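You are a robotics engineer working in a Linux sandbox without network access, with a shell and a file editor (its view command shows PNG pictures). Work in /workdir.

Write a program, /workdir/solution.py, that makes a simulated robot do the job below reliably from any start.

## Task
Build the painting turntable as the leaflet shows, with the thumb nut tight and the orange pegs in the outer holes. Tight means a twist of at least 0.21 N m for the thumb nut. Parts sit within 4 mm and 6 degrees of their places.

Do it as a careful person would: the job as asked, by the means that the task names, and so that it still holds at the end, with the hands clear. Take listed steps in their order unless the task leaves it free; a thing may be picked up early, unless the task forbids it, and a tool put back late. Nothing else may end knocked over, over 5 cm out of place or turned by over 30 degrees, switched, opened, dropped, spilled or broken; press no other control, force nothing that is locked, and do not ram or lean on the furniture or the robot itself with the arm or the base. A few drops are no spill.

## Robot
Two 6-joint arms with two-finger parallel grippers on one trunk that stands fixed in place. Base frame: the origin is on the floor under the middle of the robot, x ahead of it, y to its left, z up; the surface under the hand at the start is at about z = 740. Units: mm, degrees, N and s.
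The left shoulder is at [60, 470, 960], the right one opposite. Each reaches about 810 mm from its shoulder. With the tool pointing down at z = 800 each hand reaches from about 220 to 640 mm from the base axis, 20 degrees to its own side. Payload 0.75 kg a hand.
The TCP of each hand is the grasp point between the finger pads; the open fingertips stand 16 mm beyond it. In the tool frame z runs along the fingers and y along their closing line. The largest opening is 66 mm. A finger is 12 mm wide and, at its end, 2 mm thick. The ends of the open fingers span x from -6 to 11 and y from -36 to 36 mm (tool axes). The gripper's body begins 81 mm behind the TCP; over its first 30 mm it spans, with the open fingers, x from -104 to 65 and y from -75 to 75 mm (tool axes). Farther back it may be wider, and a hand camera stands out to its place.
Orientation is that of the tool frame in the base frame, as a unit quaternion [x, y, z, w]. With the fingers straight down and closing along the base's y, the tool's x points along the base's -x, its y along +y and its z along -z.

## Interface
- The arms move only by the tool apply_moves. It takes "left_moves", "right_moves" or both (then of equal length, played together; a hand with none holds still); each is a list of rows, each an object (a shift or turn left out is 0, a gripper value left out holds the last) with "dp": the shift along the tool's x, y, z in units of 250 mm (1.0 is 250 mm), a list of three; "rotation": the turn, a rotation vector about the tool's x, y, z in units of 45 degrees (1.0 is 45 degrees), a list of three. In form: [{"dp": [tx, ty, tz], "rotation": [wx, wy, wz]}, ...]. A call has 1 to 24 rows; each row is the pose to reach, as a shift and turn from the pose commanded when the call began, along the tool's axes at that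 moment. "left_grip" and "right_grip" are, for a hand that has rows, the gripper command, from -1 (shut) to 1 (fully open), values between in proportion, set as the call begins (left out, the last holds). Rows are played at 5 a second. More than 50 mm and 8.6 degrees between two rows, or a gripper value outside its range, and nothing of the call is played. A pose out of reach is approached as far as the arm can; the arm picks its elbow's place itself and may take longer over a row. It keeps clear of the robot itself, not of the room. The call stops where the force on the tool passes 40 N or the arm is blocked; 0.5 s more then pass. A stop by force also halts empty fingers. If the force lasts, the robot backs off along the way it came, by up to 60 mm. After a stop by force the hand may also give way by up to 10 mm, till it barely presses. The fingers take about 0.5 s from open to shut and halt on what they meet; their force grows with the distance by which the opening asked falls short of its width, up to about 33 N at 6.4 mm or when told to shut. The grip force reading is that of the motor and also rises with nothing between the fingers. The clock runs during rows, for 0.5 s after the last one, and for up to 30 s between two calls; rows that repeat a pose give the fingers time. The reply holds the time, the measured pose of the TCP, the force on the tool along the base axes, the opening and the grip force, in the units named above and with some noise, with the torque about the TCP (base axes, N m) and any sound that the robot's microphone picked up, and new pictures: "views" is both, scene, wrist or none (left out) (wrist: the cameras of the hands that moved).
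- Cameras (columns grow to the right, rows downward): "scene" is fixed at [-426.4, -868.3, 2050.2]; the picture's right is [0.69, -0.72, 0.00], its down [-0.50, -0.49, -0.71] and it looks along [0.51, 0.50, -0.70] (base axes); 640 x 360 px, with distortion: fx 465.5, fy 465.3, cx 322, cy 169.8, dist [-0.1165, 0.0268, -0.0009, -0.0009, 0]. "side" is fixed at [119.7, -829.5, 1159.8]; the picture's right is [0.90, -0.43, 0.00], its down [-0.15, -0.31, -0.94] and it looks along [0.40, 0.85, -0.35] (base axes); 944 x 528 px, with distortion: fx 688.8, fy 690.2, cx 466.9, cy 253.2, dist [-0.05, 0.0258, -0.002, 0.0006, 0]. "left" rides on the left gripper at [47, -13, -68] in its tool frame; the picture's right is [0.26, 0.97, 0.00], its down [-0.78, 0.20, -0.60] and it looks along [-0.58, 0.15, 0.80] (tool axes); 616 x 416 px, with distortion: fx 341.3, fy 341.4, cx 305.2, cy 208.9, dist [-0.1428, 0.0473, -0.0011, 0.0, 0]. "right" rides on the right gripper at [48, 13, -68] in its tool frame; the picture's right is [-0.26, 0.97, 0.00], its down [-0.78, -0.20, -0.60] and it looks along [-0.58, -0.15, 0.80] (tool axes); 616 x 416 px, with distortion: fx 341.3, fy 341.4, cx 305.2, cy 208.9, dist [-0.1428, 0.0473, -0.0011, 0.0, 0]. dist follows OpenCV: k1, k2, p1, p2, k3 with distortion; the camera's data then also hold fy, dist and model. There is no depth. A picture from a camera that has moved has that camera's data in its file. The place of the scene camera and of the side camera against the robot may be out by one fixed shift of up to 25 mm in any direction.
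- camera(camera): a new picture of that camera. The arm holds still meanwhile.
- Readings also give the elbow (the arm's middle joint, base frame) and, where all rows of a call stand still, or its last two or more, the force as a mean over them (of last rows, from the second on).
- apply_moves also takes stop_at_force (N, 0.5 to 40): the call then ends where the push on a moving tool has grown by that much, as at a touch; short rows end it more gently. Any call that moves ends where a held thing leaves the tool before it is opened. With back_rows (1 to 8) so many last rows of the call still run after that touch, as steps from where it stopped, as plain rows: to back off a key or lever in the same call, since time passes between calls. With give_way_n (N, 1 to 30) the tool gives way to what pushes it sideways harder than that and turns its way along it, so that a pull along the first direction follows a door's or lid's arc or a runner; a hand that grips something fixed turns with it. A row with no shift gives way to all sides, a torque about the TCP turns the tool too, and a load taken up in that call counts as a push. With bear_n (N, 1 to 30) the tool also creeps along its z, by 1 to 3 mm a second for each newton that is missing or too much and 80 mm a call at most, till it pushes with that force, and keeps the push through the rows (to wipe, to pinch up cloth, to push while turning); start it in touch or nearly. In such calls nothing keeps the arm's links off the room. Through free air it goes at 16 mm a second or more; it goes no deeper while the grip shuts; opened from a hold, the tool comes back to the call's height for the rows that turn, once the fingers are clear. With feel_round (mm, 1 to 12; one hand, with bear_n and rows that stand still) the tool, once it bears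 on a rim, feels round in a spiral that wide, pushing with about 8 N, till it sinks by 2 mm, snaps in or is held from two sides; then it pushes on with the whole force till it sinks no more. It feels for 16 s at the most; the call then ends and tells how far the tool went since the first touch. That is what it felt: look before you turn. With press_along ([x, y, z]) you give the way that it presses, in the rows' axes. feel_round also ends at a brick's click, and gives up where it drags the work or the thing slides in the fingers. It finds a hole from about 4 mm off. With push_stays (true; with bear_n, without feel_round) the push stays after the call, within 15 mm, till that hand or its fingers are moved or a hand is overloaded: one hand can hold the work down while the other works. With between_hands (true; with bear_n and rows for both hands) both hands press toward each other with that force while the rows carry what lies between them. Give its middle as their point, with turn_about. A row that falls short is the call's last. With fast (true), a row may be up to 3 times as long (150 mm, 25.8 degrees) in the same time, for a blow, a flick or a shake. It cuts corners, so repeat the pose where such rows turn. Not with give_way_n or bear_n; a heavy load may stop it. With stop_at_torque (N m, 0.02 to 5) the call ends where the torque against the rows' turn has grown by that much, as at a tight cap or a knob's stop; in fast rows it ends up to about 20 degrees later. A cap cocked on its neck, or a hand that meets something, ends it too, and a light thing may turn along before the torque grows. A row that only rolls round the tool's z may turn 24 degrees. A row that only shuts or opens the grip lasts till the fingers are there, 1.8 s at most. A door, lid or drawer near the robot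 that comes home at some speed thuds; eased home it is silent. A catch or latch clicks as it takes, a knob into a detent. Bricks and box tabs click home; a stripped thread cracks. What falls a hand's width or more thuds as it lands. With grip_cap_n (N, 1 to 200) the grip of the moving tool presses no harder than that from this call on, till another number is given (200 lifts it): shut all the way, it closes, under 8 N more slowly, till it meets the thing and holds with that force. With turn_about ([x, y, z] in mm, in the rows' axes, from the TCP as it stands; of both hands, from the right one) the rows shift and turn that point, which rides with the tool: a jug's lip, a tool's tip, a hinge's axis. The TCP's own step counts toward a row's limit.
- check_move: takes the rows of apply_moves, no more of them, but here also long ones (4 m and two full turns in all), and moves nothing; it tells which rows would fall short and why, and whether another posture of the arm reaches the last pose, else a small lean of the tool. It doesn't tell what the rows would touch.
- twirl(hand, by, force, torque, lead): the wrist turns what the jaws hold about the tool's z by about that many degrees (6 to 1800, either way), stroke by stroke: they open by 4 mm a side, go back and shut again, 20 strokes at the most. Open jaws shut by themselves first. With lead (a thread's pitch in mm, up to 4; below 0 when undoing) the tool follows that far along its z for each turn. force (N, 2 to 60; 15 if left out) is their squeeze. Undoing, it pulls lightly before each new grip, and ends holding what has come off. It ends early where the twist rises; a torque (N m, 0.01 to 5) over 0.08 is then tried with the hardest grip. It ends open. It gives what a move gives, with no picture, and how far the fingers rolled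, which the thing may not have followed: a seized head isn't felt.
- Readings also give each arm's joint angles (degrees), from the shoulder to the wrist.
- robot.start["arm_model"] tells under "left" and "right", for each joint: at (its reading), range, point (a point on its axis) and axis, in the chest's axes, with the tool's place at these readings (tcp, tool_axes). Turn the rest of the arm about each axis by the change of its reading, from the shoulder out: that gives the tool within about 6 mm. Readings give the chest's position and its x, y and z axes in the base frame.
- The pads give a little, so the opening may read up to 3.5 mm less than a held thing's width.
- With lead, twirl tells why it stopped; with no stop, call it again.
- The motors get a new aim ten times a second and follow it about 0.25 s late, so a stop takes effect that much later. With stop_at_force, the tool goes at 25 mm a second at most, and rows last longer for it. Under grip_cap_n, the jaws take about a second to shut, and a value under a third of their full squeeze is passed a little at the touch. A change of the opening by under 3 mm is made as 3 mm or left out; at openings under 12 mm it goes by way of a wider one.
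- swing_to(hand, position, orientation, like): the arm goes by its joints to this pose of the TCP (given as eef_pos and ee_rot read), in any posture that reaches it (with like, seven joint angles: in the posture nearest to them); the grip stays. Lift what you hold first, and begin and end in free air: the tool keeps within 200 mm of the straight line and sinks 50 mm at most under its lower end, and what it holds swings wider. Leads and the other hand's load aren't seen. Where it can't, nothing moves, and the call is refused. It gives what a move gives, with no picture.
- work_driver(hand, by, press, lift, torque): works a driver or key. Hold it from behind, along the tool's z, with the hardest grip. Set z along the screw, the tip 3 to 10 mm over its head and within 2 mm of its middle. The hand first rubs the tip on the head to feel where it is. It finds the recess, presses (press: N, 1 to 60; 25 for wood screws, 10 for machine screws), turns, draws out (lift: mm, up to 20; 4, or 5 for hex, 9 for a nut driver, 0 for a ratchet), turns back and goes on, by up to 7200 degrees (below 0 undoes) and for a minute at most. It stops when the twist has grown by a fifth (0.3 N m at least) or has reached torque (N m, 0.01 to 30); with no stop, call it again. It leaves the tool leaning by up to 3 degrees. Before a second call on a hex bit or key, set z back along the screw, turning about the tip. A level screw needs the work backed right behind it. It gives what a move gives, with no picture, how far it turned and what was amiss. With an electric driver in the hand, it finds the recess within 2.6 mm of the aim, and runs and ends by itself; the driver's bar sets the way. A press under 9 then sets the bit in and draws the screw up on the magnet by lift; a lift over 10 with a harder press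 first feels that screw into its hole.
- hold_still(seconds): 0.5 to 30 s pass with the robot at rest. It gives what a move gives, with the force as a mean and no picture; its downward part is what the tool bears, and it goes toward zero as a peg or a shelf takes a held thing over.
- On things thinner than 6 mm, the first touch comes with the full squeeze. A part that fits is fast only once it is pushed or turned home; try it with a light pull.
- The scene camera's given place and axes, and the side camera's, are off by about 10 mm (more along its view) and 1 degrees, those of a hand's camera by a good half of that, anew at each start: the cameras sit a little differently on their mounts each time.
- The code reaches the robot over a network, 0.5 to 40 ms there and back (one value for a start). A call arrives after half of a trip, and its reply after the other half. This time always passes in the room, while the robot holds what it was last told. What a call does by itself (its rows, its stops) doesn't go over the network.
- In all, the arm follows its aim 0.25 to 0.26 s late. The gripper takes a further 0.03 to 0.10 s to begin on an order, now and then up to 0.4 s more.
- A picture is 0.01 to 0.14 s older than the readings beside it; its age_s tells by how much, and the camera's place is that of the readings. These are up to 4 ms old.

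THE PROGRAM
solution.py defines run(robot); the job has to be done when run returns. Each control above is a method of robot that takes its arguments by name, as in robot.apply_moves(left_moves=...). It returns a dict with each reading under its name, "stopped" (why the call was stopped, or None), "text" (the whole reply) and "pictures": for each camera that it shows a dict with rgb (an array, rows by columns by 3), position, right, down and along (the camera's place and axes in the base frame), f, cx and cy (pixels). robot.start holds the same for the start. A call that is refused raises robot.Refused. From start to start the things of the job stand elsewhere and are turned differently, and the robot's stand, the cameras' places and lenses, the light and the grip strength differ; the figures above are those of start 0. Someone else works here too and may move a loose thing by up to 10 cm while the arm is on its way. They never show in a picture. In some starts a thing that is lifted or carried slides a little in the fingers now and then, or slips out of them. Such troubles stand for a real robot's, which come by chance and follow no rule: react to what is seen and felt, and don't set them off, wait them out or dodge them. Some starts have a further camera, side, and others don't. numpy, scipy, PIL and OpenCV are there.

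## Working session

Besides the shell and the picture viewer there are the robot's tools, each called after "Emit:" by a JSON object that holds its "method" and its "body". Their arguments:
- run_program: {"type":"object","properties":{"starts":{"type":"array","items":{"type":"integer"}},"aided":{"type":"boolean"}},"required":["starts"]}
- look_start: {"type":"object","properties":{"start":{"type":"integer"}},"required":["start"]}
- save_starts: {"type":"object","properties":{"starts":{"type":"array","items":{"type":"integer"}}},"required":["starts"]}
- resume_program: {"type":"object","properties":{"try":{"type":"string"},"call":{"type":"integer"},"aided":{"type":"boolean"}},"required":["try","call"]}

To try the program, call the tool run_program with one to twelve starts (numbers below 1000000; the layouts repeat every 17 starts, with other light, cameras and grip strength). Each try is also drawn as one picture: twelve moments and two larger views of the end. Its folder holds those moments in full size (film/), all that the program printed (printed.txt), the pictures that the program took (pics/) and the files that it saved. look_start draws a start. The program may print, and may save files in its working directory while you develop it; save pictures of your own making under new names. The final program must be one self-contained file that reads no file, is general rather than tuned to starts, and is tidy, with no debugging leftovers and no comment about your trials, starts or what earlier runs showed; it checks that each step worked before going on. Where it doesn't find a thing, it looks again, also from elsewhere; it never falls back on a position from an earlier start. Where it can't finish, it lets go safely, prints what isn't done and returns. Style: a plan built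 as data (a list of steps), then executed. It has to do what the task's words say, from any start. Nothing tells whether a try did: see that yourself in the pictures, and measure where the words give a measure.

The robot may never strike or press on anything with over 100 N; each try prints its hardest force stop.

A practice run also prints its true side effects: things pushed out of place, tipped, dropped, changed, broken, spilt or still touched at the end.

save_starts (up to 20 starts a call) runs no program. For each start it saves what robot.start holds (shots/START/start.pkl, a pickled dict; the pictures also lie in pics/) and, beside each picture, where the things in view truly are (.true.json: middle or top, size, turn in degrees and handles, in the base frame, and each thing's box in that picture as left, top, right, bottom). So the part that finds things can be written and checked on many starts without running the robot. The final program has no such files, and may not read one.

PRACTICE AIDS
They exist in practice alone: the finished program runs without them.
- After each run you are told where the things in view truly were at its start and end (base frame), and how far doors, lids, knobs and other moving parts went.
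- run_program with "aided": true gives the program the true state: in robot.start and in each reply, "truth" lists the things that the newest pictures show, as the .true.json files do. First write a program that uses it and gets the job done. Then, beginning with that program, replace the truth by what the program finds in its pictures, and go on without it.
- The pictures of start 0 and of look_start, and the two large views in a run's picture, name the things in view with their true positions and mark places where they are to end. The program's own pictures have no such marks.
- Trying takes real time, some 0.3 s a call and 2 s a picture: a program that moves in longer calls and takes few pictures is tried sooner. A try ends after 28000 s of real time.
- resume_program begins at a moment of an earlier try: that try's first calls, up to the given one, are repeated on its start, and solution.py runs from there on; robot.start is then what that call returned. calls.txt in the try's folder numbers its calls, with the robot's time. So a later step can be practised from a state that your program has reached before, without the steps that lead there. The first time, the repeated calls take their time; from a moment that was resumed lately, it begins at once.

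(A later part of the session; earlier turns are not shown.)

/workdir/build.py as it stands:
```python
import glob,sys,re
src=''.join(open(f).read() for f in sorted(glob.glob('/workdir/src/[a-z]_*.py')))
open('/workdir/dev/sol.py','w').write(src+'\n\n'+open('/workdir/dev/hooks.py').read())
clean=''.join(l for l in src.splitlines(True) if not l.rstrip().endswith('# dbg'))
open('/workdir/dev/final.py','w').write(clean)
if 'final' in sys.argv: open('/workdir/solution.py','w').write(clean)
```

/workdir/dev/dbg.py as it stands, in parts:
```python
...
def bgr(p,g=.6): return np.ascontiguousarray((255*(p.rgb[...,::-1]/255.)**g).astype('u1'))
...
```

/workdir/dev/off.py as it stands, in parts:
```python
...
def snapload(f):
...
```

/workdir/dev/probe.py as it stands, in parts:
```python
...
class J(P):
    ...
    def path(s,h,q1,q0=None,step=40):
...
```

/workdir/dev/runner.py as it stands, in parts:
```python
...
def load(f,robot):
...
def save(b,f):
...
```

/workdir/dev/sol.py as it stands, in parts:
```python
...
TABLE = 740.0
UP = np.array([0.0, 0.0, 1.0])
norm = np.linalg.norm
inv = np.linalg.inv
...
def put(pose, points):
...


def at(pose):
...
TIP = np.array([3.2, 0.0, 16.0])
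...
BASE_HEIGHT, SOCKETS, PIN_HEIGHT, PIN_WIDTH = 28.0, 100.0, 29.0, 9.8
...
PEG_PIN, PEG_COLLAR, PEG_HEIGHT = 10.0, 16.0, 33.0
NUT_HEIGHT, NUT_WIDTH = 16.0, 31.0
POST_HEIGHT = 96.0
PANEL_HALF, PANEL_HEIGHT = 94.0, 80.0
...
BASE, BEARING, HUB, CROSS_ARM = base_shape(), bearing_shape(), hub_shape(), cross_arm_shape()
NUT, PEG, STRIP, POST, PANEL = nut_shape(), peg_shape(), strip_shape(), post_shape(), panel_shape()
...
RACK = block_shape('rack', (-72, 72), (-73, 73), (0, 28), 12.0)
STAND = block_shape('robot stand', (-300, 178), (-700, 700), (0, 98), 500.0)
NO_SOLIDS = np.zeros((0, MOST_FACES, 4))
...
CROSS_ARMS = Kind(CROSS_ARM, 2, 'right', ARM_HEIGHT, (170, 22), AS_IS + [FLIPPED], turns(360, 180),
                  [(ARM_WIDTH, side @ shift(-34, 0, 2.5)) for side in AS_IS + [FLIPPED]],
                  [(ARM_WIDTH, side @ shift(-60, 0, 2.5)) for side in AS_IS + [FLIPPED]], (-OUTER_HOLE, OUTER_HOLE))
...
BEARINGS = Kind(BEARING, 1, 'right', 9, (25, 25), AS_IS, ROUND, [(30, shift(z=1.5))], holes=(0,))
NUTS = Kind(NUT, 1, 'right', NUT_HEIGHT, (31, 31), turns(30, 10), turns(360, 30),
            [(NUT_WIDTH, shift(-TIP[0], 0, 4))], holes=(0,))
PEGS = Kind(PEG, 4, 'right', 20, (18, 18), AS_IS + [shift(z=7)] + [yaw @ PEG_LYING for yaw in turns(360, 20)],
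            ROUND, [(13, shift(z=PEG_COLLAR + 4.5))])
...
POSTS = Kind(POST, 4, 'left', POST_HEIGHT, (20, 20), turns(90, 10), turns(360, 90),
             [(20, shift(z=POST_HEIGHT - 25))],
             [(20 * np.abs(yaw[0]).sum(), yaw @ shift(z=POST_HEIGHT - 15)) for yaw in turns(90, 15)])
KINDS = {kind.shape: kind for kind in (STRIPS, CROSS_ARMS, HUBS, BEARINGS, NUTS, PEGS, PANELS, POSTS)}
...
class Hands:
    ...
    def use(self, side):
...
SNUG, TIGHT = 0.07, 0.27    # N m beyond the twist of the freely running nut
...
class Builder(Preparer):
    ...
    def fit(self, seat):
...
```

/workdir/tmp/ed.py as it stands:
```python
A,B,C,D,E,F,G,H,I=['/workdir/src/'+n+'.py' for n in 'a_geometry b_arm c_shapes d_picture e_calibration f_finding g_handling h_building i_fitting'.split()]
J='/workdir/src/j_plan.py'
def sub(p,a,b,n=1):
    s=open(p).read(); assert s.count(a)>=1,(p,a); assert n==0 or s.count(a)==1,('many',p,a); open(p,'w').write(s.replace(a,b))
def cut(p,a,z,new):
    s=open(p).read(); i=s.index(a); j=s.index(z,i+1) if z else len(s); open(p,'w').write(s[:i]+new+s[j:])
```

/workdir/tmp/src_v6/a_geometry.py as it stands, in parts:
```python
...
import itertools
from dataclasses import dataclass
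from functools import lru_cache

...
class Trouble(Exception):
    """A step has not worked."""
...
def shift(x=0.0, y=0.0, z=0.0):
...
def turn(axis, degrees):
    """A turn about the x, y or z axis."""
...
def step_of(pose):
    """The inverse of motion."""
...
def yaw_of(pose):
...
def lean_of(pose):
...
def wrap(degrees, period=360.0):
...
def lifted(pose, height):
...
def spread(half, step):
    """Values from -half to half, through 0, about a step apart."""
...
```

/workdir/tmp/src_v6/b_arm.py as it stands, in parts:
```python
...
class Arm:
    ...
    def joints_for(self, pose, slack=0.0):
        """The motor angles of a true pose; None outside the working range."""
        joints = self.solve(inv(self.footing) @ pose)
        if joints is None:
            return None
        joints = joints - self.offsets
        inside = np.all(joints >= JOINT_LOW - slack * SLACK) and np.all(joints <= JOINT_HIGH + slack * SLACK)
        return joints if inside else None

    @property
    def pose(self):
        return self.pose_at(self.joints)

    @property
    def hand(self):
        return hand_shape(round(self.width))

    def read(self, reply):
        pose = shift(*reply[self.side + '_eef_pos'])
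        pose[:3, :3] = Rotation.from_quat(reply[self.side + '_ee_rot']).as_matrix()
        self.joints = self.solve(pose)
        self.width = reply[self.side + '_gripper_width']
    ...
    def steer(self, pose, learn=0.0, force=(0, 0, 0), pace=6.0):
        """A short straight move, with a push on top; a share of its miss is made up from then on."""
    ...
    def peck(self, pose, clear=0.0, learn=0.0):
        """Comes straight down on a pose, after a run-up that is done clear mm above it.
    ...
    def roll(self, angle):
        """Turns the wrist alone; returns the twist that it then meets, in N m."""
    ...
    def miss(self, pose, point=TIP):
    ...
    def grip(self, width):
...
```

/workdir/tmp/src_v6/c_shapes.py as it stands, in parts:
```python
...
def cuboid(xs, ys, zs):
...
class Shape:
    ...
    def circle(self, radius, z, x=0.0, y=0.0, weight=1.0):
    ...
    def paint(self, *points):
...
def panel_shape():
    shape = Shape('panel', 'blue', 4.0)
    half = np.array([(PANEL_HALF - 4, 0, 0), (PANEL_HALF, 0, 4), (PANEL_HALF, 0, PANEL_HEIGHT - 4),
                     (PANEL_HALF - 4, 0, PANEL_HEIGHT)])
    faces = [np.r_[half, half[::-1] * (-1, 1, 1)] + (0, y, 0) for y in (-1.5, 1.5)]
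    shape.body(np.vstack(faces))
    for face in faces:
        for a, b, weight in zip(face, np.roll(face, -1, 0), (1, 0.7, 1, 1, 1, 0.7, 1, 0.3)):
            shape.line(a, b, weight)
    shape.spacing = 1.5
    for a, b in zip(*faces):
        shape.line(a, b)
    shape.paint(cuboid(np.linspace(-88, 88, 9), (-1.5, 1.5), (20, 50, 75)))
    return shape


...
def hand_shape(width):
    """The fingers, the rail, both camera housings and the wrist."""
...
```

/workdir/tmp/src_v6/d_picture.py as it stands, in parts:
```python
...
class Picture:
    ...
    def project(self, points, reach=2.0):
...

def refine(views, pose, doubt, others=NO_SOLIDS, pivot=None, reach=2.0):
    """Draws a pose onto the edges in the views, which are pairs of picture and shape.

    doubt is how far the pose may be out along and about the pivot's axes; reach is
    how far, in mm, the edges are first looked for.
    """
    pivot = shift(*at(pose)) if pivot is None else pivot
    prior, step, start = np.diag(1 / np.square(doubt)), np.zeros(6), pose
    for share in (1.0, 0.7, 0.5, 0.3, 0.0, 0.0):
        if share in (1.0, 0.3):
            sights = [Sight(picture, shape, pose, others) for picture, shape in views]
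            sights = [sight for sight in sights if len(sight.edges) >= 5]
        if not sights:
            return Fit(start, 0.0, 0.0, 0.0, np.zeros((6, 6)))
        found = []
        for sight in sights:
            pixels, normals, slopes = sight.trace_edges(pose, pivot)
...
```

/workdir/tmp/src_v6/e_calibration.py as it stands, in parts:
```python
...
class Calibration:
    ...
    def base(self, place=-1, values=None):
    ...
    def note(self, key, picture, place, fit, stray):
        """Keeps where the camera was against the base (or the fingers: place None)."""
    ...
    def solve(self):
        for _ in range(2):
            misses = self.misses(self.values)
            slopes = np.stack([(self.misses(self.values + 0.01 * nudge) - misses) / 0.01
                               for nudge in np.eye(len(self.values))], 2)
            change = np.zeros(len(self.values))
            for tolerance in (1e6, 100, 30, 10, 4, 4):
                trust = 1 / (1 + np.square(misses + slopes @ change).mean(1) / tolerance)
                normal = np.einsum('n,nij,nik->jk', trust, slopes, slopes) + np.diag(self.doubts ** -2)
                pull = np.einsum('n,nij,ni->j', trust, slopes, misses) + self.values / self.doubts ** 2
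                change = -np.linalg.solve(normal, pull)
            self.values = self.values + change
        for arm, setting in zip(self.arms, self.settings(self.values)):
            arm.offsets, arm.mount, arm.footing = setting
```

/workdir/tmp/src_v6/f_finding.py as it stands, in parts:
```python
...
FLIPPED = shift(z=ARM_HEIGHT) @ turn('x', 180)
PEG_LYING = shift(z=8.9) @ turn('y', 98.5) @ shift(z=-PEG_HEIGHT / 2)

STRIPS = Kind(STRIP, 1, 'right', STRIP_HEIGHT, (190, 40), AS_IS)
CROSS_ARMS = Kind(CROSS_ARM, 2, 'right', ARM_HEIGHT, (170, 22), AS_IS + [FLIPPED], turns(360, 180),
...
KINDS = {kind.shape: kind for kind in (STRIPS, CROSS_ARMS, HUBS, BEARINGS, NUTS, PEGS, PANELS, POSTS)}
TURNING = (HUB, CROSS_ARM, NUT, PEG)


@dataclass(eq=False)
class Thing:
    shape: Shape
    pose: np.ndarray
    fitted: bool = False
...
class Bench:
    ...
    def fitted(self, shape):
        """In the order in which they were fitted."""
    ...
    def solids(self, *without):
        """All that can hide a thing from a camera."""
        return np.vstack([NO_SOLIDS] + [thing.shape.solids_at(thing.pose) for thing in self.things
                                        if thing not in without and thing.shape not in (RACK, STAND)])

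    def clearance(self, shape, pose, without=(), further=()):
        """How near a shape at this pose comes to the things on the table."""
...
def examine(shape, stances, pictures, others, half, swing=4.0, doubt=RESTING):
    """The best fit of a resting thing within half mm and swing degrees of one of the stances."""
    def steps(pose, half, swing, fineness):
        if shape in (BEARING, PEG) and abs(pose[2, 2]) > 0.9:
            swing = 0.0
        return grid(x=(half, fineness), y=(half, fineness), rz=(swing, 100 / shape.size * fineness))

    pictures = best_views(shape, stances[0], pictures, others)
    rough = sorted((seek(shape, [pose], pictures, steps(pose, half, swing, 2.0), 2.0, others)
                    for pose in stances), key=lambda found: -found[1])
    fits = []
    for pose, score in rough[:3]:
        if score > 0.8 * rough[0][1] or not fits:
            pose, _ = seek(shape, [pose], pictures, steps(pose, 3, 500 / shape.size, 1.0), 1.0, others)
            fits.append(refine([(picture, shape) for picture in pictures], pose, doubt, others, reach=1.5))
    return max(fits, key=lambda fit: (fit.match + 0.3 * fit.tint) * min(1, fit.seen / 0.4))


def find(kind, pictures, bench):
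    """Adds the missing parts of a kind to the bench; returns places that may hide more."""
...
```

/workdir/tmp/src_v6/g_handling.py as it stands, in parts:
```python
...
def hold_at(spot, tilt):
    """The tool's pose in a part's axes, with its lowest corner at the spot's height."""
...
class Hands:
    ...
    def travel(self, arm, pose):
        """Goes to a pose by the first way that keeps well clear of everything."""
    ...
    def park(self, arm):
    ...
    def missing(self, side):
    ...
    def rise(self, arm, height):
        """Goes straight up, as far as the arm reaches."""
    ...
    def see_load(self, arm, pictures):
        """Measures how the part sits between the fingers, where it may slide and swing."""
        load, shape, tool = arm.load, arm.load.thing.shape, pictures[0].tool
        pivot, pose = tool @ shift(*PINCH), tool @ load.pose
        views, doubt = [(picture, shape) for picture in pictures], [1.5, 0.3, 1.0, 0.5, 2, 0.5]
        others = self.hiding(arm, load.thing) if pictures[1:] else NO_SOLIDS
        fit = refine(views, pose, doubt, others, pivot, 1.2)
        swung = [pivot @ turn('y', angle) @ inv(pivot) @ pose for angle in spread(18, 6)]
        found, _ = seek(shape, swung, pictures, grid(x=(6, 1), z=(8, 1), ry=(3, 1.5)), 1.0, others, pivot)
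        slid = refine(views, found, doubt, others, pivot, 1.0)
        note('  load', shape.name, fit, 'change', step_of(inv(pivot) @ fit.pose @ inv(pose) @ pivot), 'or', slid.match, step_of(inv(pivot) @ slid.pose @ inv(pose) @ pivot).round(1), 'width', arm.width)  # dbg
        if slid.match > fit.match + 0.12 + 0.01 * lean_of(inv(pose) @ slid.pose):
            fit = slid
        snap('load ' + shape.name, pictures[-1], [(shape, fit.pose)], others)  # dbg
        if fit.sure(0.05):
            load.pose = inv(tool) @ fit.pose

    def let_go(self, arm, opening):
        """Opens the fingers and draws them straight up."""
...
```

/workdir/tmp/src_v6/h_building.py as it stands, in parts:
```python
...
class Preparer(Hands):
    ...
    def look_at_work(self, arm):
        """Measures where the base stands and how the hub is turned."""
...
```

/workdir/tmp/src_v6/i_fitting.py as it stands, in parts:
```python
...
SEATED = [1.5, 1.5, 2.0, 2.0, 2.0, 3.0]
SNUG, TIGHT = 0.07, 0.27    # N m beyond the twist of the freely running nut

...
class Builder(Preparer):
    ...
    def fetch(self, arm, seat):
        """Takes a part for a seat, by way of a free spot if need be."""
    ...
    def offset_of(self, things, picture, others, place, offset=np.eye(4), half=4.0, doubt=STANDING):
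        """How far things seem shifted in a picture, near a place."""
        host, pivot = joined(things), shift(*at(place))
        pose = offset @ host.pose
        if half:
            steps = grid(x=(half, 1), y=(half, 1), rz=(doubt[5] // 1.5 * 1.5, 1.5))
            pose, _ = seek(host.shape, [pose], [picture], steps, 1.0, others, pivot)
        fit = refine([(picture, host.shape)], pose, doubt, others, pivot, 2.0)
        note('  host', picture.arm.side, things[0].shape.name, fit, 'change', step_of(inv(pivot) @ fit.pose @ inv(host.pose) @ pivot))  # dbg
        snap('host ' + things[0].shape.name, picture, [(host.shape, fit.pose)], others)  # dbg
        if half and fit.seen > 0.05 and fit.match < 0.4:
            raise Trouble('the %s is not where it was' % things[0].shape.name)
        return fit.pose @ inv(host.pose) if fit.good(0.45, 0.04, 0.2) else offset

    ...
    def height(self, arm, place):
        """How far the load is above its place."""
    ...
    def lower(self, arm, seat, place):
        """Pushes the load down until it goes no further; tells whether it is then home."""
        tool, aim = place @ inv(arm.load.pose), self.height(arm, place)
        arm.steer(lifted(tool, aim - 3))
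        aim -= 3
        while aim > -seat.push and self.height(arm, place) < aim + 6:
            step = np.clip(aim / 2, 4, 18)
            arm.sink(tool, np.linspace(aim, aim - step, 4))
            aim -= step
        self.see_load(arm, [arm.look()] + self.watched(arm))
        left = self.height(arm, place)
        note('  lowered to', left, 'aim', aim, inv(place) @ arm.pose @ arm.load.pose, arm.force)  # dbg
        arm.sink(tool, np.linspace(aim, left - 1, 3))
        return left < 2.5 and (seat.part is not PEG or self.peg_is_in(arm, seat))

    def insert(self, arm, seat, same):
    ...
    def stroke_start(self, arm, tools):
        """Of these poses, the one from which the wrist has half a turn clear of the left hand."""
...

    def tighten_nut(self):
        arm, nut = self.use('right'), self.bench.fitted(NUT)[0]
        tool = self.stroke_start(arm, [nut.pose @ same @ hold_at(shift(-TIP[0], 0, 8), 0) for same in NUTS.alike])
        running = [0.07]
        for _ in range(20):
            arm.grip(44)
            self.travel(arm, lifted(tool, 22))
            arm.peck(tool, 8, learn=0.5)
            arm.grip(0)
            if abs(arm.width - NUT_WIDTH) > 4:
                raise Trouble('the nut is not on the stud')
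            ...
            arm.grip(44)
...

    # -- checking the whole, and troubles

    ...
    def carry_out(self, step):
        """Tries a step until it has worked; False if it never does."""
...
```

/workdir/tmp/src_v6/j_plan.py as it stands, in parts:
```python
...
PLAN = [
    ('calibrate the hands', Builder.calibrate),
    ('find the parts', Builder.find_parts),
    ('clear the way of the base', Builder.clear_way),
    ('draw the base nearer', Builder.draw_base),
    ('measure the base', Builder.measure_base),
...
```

View /workdir/tmp/m.png

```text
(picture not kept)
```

```bash
cd /workdir && cat > tmp/q1.py <<'E'
import sys; sys.path.insert(0,'/workdir/dev')
from off import *
p,items,others=snapload('/workdir/runs/053_start38/snaps/0925_load_post.pkl')
im=bgr(p,.7).copy()
for x,z,c in ((178,98,(0,0,255)),(170,98,(0,255,0))):
  for y in range(-200,400,6):
    u=p.project(np.array([[x,y,740.+z]]))[0]
    if abs(u).max()<2000: cv2.circle(im,(int(u[0]),int(u[1])),1,c,-1)
cv2.imwrite('/workdir/tmp/m.png',im); print(at(p.pose))
E
python3 tmp/q1.py
```

```text
[ 26.71  -0.34 936.5 ]
```

View /workdir/tmp/m.png

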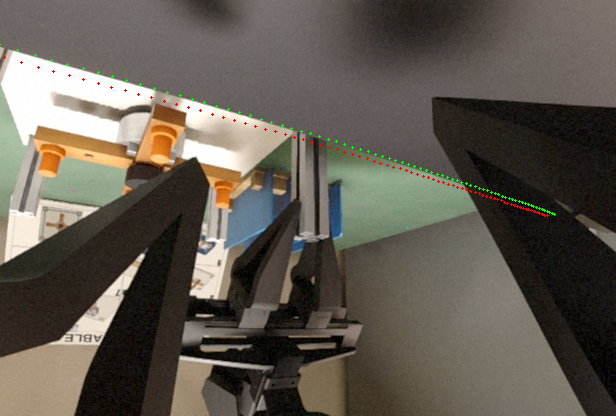

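```bash
cd /workdir && cat > tmp/e1.py <<'E'
import sys; sys.path.insert(0,'/workdir/tmp')
from ed import *
sub(F,"thing.shape not in (RACK, STAND)])","thing.shape is not RACK])")
# refine with an expected pose
sub(D,'''def refine(views, pose, doubt, others=NO_SOLIDS, pivot=None, reach=2.0):
    """Draws a pose onto the edges in the views, which are pairs of picture and shape.

    doubt is how far the pose may be out along and about the pivot's axes; reach is
    how far, in mm, the edges are first looked for.
    """
    pivot = shift(*at(pose)) if pivot is None else pivot
    prior, step, start = np.diag(1 / np.square(doubt)), np.zeros(6), pose
''','''def refine(views, pose, doubt, others=NO_SOLIDS, pivot=None, reach=2.0, expected=None):
    """Draws a pose onto the edges in the views, which are pairs of picture and shape.

    doubt is how far the pose, or the expected one, may be out along and about the
    pivot's axes; reach is how far, in mm, the edges are first looked for.
    """
    pivot = shift(*at(pose)) if pivot is None else pivot
    start = pose if expected is None else expected
    prior, step = np.diag(1 / np.square(doubt)), step_of(inv(pivot) @ pose @ inv(start) @ pivot)
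''')
sub(I,"fit = refine([(picture, host.shape)], pose, doubt, others, pivot, 2.0)","fit = refine([(picture, host.shape)], pose, doubt, others, pivot, 2.0, offset @ host.pose)")
# load choice
sub(G,"if slid.match > fit.match + 0.12 + 0.01 * lean_of(inv(pose) @ slid.pose):","if 1 - slid.match + 0.01 * lean_of(inv(pose) @ slid.pose) < 0.8 * (1 - fit.match):")
# panel paint
sub(C,"shape.paint(cuboid(np.linspace(-88, 88, 9), (-1.5, 1.5), (20, 50, 75)))",
"shape.paint(cuboid(spread(88, 8), [0], [PANEL_HEIGHT]), cuboid(spread(80, 40), (-1.5, 1.5), (30, 65)))")
# lowering
sub(I,"while aim > -seat.push and self.height(arm, place) < aim + 6:","while aim > -seat.push and self.height(arm, place) < aim + (6 if arm.force[2] > 4 else 14):")
# nut
sub(I,"SNUG, TIGHT = 0.07, 0.27    # N m beyond the twist of the freely running nut","SNUG, FIRM, TIGHT = 0.07, 0.24, 0.28    # N m on the nut")
cut(I,"    def tighten_nut(self):","    # -- checking the whole",'''    def stroke(self, arm, tool):
        """Turns the nut by half a turn, or until it is tight; returns the most twist that it took."""
        arm.grip(44)
        self.travel(arm, lifted(tool, 22))
        arm.peck(tool @ turn('z', -12), 8, learn=0.5)
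        friction = np.mean([arm.roll(4) for _ in range(3)])
        arm.grip(0)
        if abs(arm.width - NUT_WIDTH) > 4:
            raise Trouble('the nut is not on the stud')
        turned, twists = 10, [0.0, arm.roll(10) - friction]
        while turned < 180 and np.mean(twists[-2:]) < TIGHT and arm.width > NUT_WIDTH - 3:
            angle = min(180 - turned, 22 if max(twists[-2:]) < SNUG else 5)
            twists.append(arm.roll(angle) - friction)
            note('      . roll', angle, twists[-1], arm.width, arm.joints[5], arm.force, arm.reply['left_eef_pos'], arm.reply['left_force'])  # dbg
            turned += angle
        note('  stroke', turned, friction, np.round(twists[1:], 2), arm.width, arm.miss(tool, UP * 16).round(1))  # dbg
        arm.roll(arm.joints[5] - arm.command[5])
        arm.grip(44)
        self.rise(arm, 22)
        return np.convolve(twists, [0.5, 0.5]).max()

    def tighten_nut(self):
        """A grip that slips before the nut is tight must bring it to firm three times."""
        arm, nut = self.use('right'), self.bench.fitted(NUT)[0]
        hold = hold_at(shift(-TIP[0], 0, 8), 0)
        tool, twists = self.stroke_start(arm, [nut.pose @ same @ hold for same in NUTS.alike]), []
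        for _ in range(20):
            twists.append(self.stroke(arm, tool))
            if twists[-1] >= TIGHT or sum(twist >= FIRM for twist in twists) >= 3:
                return
        raise Trouble('the nut does not get tight')

''')
E
python3 tmp/e1.py && python3 build.py && grep -n "survey\|missing" src/*.py | cut -c1-150; cat tmp/h2.py
```

```text
src/f_finding.py:205:    """Adds the missing parts of a kind to the bench; returns places that may hide more."""
src/g_handling.py:209:    def missing(self, side):
src/g_handling.py:213:    def survey(self, arm):
src/g_handling.py:222:                doubtful = [spot for kind in self.missing(arm.side) for spot in find(kind, pictures, self.bench)[:2]]
src/g_handling.py:223:                if not self.missing(arm.side):
src/g_handling.py:229:        note('missing', [kind.shape.name for kind in self.missing(arm.side)])  # dbg
src/h_building.py:62:            self.survey(self.use(side))
src/h_building.py:170:        self.survey(arm)
src/i_fitting.py:405:            if self.bench.loose(RACK) and self.missing(side):
src/i_fitting.py:406:                self.survey(self.use(side))
import sys; sys.path.insert(0,'/workdir/dev')
from off import *
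F={}
for f in sorted(glob.glob('/workdir/runs/0[4-9]*/state_2_*.pkl')): F[int(f.split('start')[1].split('/')[0])%17]=f
def get(k):
    b=state(F[k])
    for a in b.arms.values(): a.__dict__.setdefault('footing',np.eye(4)); a.__dict__.setdefault('station',None)
    return b
if __name__=='__main__':
  for k in sorted(F):
    b=get(k); out=[]
    for t in b.bench.things:
        if t.shape in KINDS and t.shape is not STRIP:
            arm=b.arms[t.kind.side]; r=norm((t.middle-arm.shoulder)[:2])
            if r>660 or r<300: out.append('%s(%.0f %.0f) r%.0f'%(t.shape.name,*t.middle[:2],r))
    print(k,out)
```

```bash
cd /workdir && grep -n "\.size\b" src/*.py | cut -c1-160; cat > tmp/e2.py <<'E'
import sys; sys.path.insert(0,'/workdir/tmp')
from ed import *
sub(A,"from dataclasses import dataclass\n","from dataclasses import dataclass, replace\n")
sub(F,"TURNING = (HUB, CROSS_ARM, NUT, PEG)\n","""TURNING = (HUB, CROSS_ARM, NUT, PEG)

# How parts may come to rest after a fall: a post on its side, or the others on the base.
FALLEN = [replace(POSTS, top=20, patch=(POST_HEIGHT, 20), stances=[POST_LYING])]
FALLEN += [replace(kind, top=kind.top + BASE_HEIGHT, stances=[lifted(pose, BASE_HEIGHT) for pose in kind.stances])
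           for kind in (CROSS_ARMS, BEARINGS, NUTS, PEGS)]
""")
sub(F,"PEG_LYING = shift(z=8.9) @ turn('y', 98.5) @ shift(z=-PEG_HEIGHT / 2)\n","""PEG_LYING = shift(z=8.9) @ turn('y', 98.5) @ shift(z=-PEG_HEIGHT / 2)
POST_LYING = shift(z=10) @ turn('y', 90) @ shift(z=-POST_HEIGHT / 2)
""")
sub(G,"""            for _ in range(2):
                doubtful = [spot for kind in self.missing(arm.side) for spot in find(kind, pictures, self.bench)[:2]]
""","""            for kinds in (KINDS.values(), [*KINDS.values(), *FALLEN]):
                doubtful = [spot for kind in kinds if KINDS[kind.shape] in self.missing(arm.side)
                            for spot in find(kind, pictures, self.bench)[:2]]
""")
sub(C,"""    @property
    def size(self):
        return np.ptp(self.skin[:, :2], axis=0).max()

""","""    def span_at(self, pose):
        \"\"\"How far it measures across when seen from above.\"\"\"
        points = put(pose, self.skin)[:, :2]
        return 2 * norm(points - points.mean(0), axis=1).max()

""")
sub(F,"rz=(swing, 100 / shape.size * fineness))\n\n","rz=(swing, 100 / span * fineness))\n\n    span = shape.span_at(stances[0])\n")
sub(F,"500 / shape.size","500 / span")
E
python3 tmp/e2.py && python3 build.py && ls runs/053_start49/state_* | tr '\n' ' '
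cat > tmp/topple.py <<'E'
arm=b.use('left'); b.look_at_work(arm)
seat=PLAN[19][2]
b.fetch(arm,seat)
th=arm.load.thing; p0=th.pose
# lay it over near where it stood
best=None
for yaw in range(0,360,30):
    pl=shift(*at(p0)[:2],TABLE+12)@turn('z',yaw_of(p0)+yaw)@turn('y',28)
    tool=pl@inv(arm.load.pose)
    if arm.joints_for(tool) is not None and arm.joints_for(lifted(tool,40)) is not None:
        ly=shift(*at(p0)[:2],TABLE+10)@turn('z',yaw_of(p0)+yaw)@turn('y',90)
        g=b.bench.clearance(POST,ly,(th,))+b.bench.clearance(hand_shape(66),tool,(th,))-abs(wrap(yaw))/100
        if best is None or g>best[0]: best=g,tool
b.travel(arm,lifted(best[1],20)); arm.steer(best[1]); b.let_go(arm,66); th.pose=p0
b.park(arm)
sol=__import__('sol')
save(b,'state_19_%d.pkl'%sol.CALLS[0])
print(b.carry_out(PLAN[19]))
E
f=$(ls runs/053_start49/state_19_*); echo "{\"state\":\"/workdir/$f\",\"script\":\"/workdir/tmp/topple.py\"}" > dev/cfg.json; cat dev/cfg.json
```

```text
src/f_finding.py:191:        return grid(x=(half, fineness), y=(half, fineness), rz=(swing, 100 / shape.size * fineness))
src/f_finding.py:199:            pose, _ = seek(shape, [pose], pictures, steps(pose, 3, 500 / shape.size, 1.0), 1.0, others)
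runs/053_start49/state_10_341.pkl runs/053_start49/state_11_393.pkl runs/053_start49/state_12_558.pkl runs/053_start49/state_13_563.pkl runs/053_start49/state_14_568.pkl runs/053_start49/state_15_609.pkl runs/053_start49/state_16_650.pkl runs/053_start49/state_17_691.pkl runs/053_start49/state_18_736.pkl runs/053_start49/state_19_757.pkl runs/053_start49/state_1_43.pkl runs/053_start49/state_20_800.pkl runs/053_start49/state_21_845.pkl runs/053_start49/state_22_888.pkl runs/053_start49/state_23_957.pkl runs/053_start49/state_24_1010.pkl runs/053_start49/state_25_1061.pkl runs/053_start49/state_26_1112.pkl runs/053_start49/state_27_1163.pkl runs/053_start49/state_28_1170.pkl runs/053_start49/state_2_70.pkl runs/053_start49/state_3_70.pkl runs/053_start49/state_4_151.pkl runs/053_start49/state_5_172.pkl runs/053_start49/state_6_208.pkl runs/053_start49/state_7_242.pkl runs/053_start49/state_8_287.pkl runs/053_start49/state_9_331.pkl {"state":"/workdir/runs/053_start49/state_19_757.pkl","script":"/workdir/tmp/topple.py"}
```

Emit:
{"method": "resume_program", "body": {"try": "053_start49", "call": 757}}

```text
start 49: the program ran to its end; ended at 1676 s after 99 calls; force stops 0; side effects: none; picture: runs/055_start49/film.png
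truly, at the start (base frame, mm): 
truly, at the end (base frame, mm): turntable hub middle [332.0, 44.0, 801.0], turned -3.0 degrees; cross arm middle [332.0, 43.0, 809.0], turned 88.0 degrees; cross arm middle [332.0, 43.0, 809.0], turned -3.0 degrees; canvas peg middle [335.0, 115.0, 820.0], turned -63.0 degrees; grooved post middle [428.0, -60.0, 800.0], turned 178.0 degrees; splash panel middle [528.0, 332.0, 788.0], turned 3.0 degrees; canvas peg middle [330.0, -29.0, 820.0], turned -61.0 degrees; grooved post middle [526.0, 419.0, 788.0], turned -90.0 degrees; splash panel middle [530.0, 296.0, 788.0], turned 3.0 degrees; canvas peg middle [260.0, 47.0, 820.0], turned -40.0 degrees; grooved post middle [726.0, 353.0, 788.0], turned -97.0 degrees; splash panel middle [532.0, 260.0, 788.0], turned 3.0 degrees; canvas peg middle [404.0, 40.0, 820.0], turned 11.0 degrees; grooved post middle [793.0, 262.0, 788.0], turned -128.0 degrees; splash panel middle [534.0, 224.0, 788.0], turned 3.0 degrees; thumb nut middle [332.0, 44.0, 823.0], turned -93.0 degrees
Trouble in the step "fit post 1": the post was not where it had been
True
```

```bash
cd /workdir; grep -v '      \. \| lag \|^  File\|^    [a-z~^]\|^$' runs/055_start49/log.txt | cut -c1-200; ls runs/055_start49/snaps | grep jpg | tr '\n' ' '
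```

```text
 757   travel right 1 5.00 25.00
 759   travel left 1 5.00 25.00
 761   work [(331.4 42.9 767.8 y-2.6 l0.0) m0.93 s0.81 t1.00] was (331.3 43.1 767.7 y-2.7 l0.0)
 761   cross [(331.7 41.8 777.1 y87.8 l0.5) m0.86 s0.85 t1.00] spin -0.50
 761   grasp post (457.0 376.7 740.0 y-1.1 l0.0) tool (456.9 371.6 828.6 y-91.1 l144.0) cost 8.85 opening 42
 762   travel left 2 4.00 22.80
 764   see post [(457.0 377.9 739.2 y-1.5 l0.0) m0.90 s0.61 t1.00] moved [ 0.   1.2 -0.8]
 767   see post [(456.9 377.0 740.0 y-1.5 l0.0) m0.84 s0.68 t0.96] moved [-0.  -0.9  0.8]
 770   shut 19.40 31.30 error [0.04 0.45 0.37 0.17 0.17 0.19]
 774   load post [(456.4 380.1 777.3 y-1.1 l1.0) m0.88 s0.73 t1.00] change [ 0.06  0.18 -0.05 -0.05 -0.25 -0.03] or 0.88 [ 0.1  0.2 -0.1 -0.  -0.2 -0. ] width 19.40
 774   travel left 3 2.70 15.50
 780   travel left 1 5.00 18.10
 782   travel left 1 5.00 25.00
 784   work [(331.6 43.0 767.9 y-2.6 l0.0) m0.88 s0.81 t1.00] was (331.4 42.9 767.7 y-2.6 l0.0)
 784   cross [(331.9 41.8 777.0 y87.9 l0.4) m0.86 s0.87 t1.00] spin 0.03
 784   grasp post (456.9 377.0 740.0 y-1.5 l0.0) tool (456.8 371.9 828.6 y-91.5 l144.0) cost 8.85 opening 42
 785   travel left 2 4.00 22.80
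 787   see post [(462.0 371.9 740.4 y1.4 l0.0) m0.26 s0.62 t0.50] moved [ 5.  -5.1  0.4]
 787 TROUBLE fit post 1 the post was not where it had been Traceback (most recent call last):
           ~~~~~~~~~^^^^^^^^^^^^^^^^^^^
sol.Trouble: the post was not where it had been
 791   travel left 1 5.00 25.00
 793   travel left 1 5.00 25.00
 795   travel left 1 5.00 25.00
 797   travel left 1 5.00 25.00
 799   travel left 1 5.00 25.00
 801   find post [(455.9 444.8 740.0 y23.5 l0.0) m0.26 s1.00 t0.55]
 801   find post [(782.9 259.4 740.0 y62.4 l0.0) m0.37 s0.77 t0.73]
 801   find post [(789.1 263.6 740.0 y44.4 l0.0) m0.43 s0.82 t0.80]
 801   find post [(455.7 400.6 740.0 y0.9 l0.0) m0.28 s1.00 t0.38]
 801   find post [(457.0 430.6 740.0 y29.5 l0.0) m0.25 s1.00 t0.41]
 801   travel left 1 5.00 25.00
 803   travel left 1 5.00 25.00
 806   travel left 1 5.00 25.00
 809   travel left 1 5.00 25.00
 812   find post [(455.9 444.8 740.0 y23.5 l0.0) m0.26 s1.00 t0.55]
 812   find post [(455.7 400.6 740.0 y0.9 l0.0) m0.28 s1.00 t0.38]
 812   find post [(457.0 430.6 740.0 y29.5 l0.0) m0.25 s1.00 t0.41]
 812   find post [(483.8 427.0 740.0 y19.0 l0.0) m0.14 s1.00 t0.41]
 812   find post [(485.3 385.6 740.0 y0.6 l0.0) m0.12 s1.00 t0.30]
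 812   find post [(460.4 390.6 750.0 y50.8 l90.0) m0.78 s1.00 t0.35]
 813   travel left 1 5.00 25.00
 816   work [(331.2 42.8 768.0 y-2.6 l0.0) m0.89 s0.80 t1.00] was (331.6 43.0 767.7 y-2.6 l0.0)
 816   cross [(331.7 41.7 776.9 y87.8 l0.4) m0.87 s0.87 t1.00] spin -0.00
 816   grasp post (460.4 390.6 750.0 y50.8 l90.0) tool (459.9 478.5 757.1 y-89.7 l136.0) cost 15.04 opening 42
 817   travel left 2 3.30 18.70
 819   see post [(460.5 387.0 749.1 y134.5 l90.0) m0.48 s0.91 t1.00] moved [ 0.2 -3.6 -0.9]
 823   see post [(460.5 390.4 748.6 y-34.2 l90.0) m0.73 s0.93 t0.50] moved [-0.1  3.4 -0.4]
 826   shut 19.20 31.20 error [-0.48  0.18 -0.49  0.13  0.25  0.14]
 830   load post [(463.5 391.1 787.2 y43.4 l89.2) m0.72 s0.69 t0.21] change [ 0.49  0.3  -0.75  0.17 -0.66  0.4 ] or 0.71 [-1.4 -0.   2.2 -0.2  2.1 -0. ] width 19.20
 830   travel left 3 2.40 17.00
 834   travel right 1 5.00 25.00
 835   watch (480.0 -116.5 826.6 y-24.8 l132.1) 39.78 39
 837   host right base [(331.3 42.4 768.0 y-2.6 l0.1) m0.91 s0.65 t1.00] change [ 0.09 -0.32  0.24 -0.02  0.05  0.03]
 837   host left base [(331.2 42.8 767.7 y-2.6 l0.0) m0.00 s0.00 t0.00] change [ 0.  0.  0.  0.  0. -0.]
 837   load post [(431.8 -52.7 778.3 y-92.6 l2.6) m0.86 s0.90 t1.00] change [ 0.76 -0.4  -0.87 -0.18  0.36  0.09] or 0.85 [ 0.8 -0.4 -0.9 -0.1  0.3  0.1] width 19.20
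 841   above [[-0.3, 0.1, 22.6]]
 844   load post [(426.4 -61.8 758.2 y-92.6 l0.2) m0.83 s0.75 t0.94] change [-0.08  0.07  0.17  0.01 -0.31  0.09] or 0.83 [-0.1  0.1  0.2  0.  -0.3  0.1] width 19.20
 844   entered to 6.41 of 16.00 (0.1 -0.1 6.4 y0.1 l0.2) [ 0.31 -0.24  1.47]
 850   load post [(427.3 -62.9 752.1 y-92.3 l0.3) m0.89 s0.72 t0.95] change [-0.1  -0.16 -0.13  0.16  0.99 -0.07] or 0.93 [ 0.   0.1  0.6  0.7  2.3 -0.5] width 19.20
 850   lowered to 0.35 aim -8.59 (1.2 0.8 0.3 y0.4 l0.3) [-5.09  7.25  8.69]
 856 fitted post [(426.7 -62.9 751.5 y-2.5 l0.3) m0.98 s0.60 t1.00] off [ 0.3 -1.2 -0.2 -0.3  0.1  0.1]
0761_cross.jpg 0761_work.jpg 0764_see_post.jpg 0767_see_post.jpg 0774_load_post.jpg 0784_cross.jpg 0784_work.jpg 0787_see_post.jpg 0816_cross.jpg 0816_work.jpg 0819_see_post.jpg 0823_see_post.jpg 0830_load_post.jpg 0837_host_base.jpg 0837_load_post.jpg 0844_load_post.jpg 0850_load_post.jpg 0856_fitted_post.jpg 
```

```bash
cd /workdir && echo '{"tries":4}' > dev/cfg.json && python3 build.py && cp -r src tmp/src_v7 && cat solution.py
```

```text
import sys; sys.path.insert(0,'/workdir/dev')
from runner import run
```

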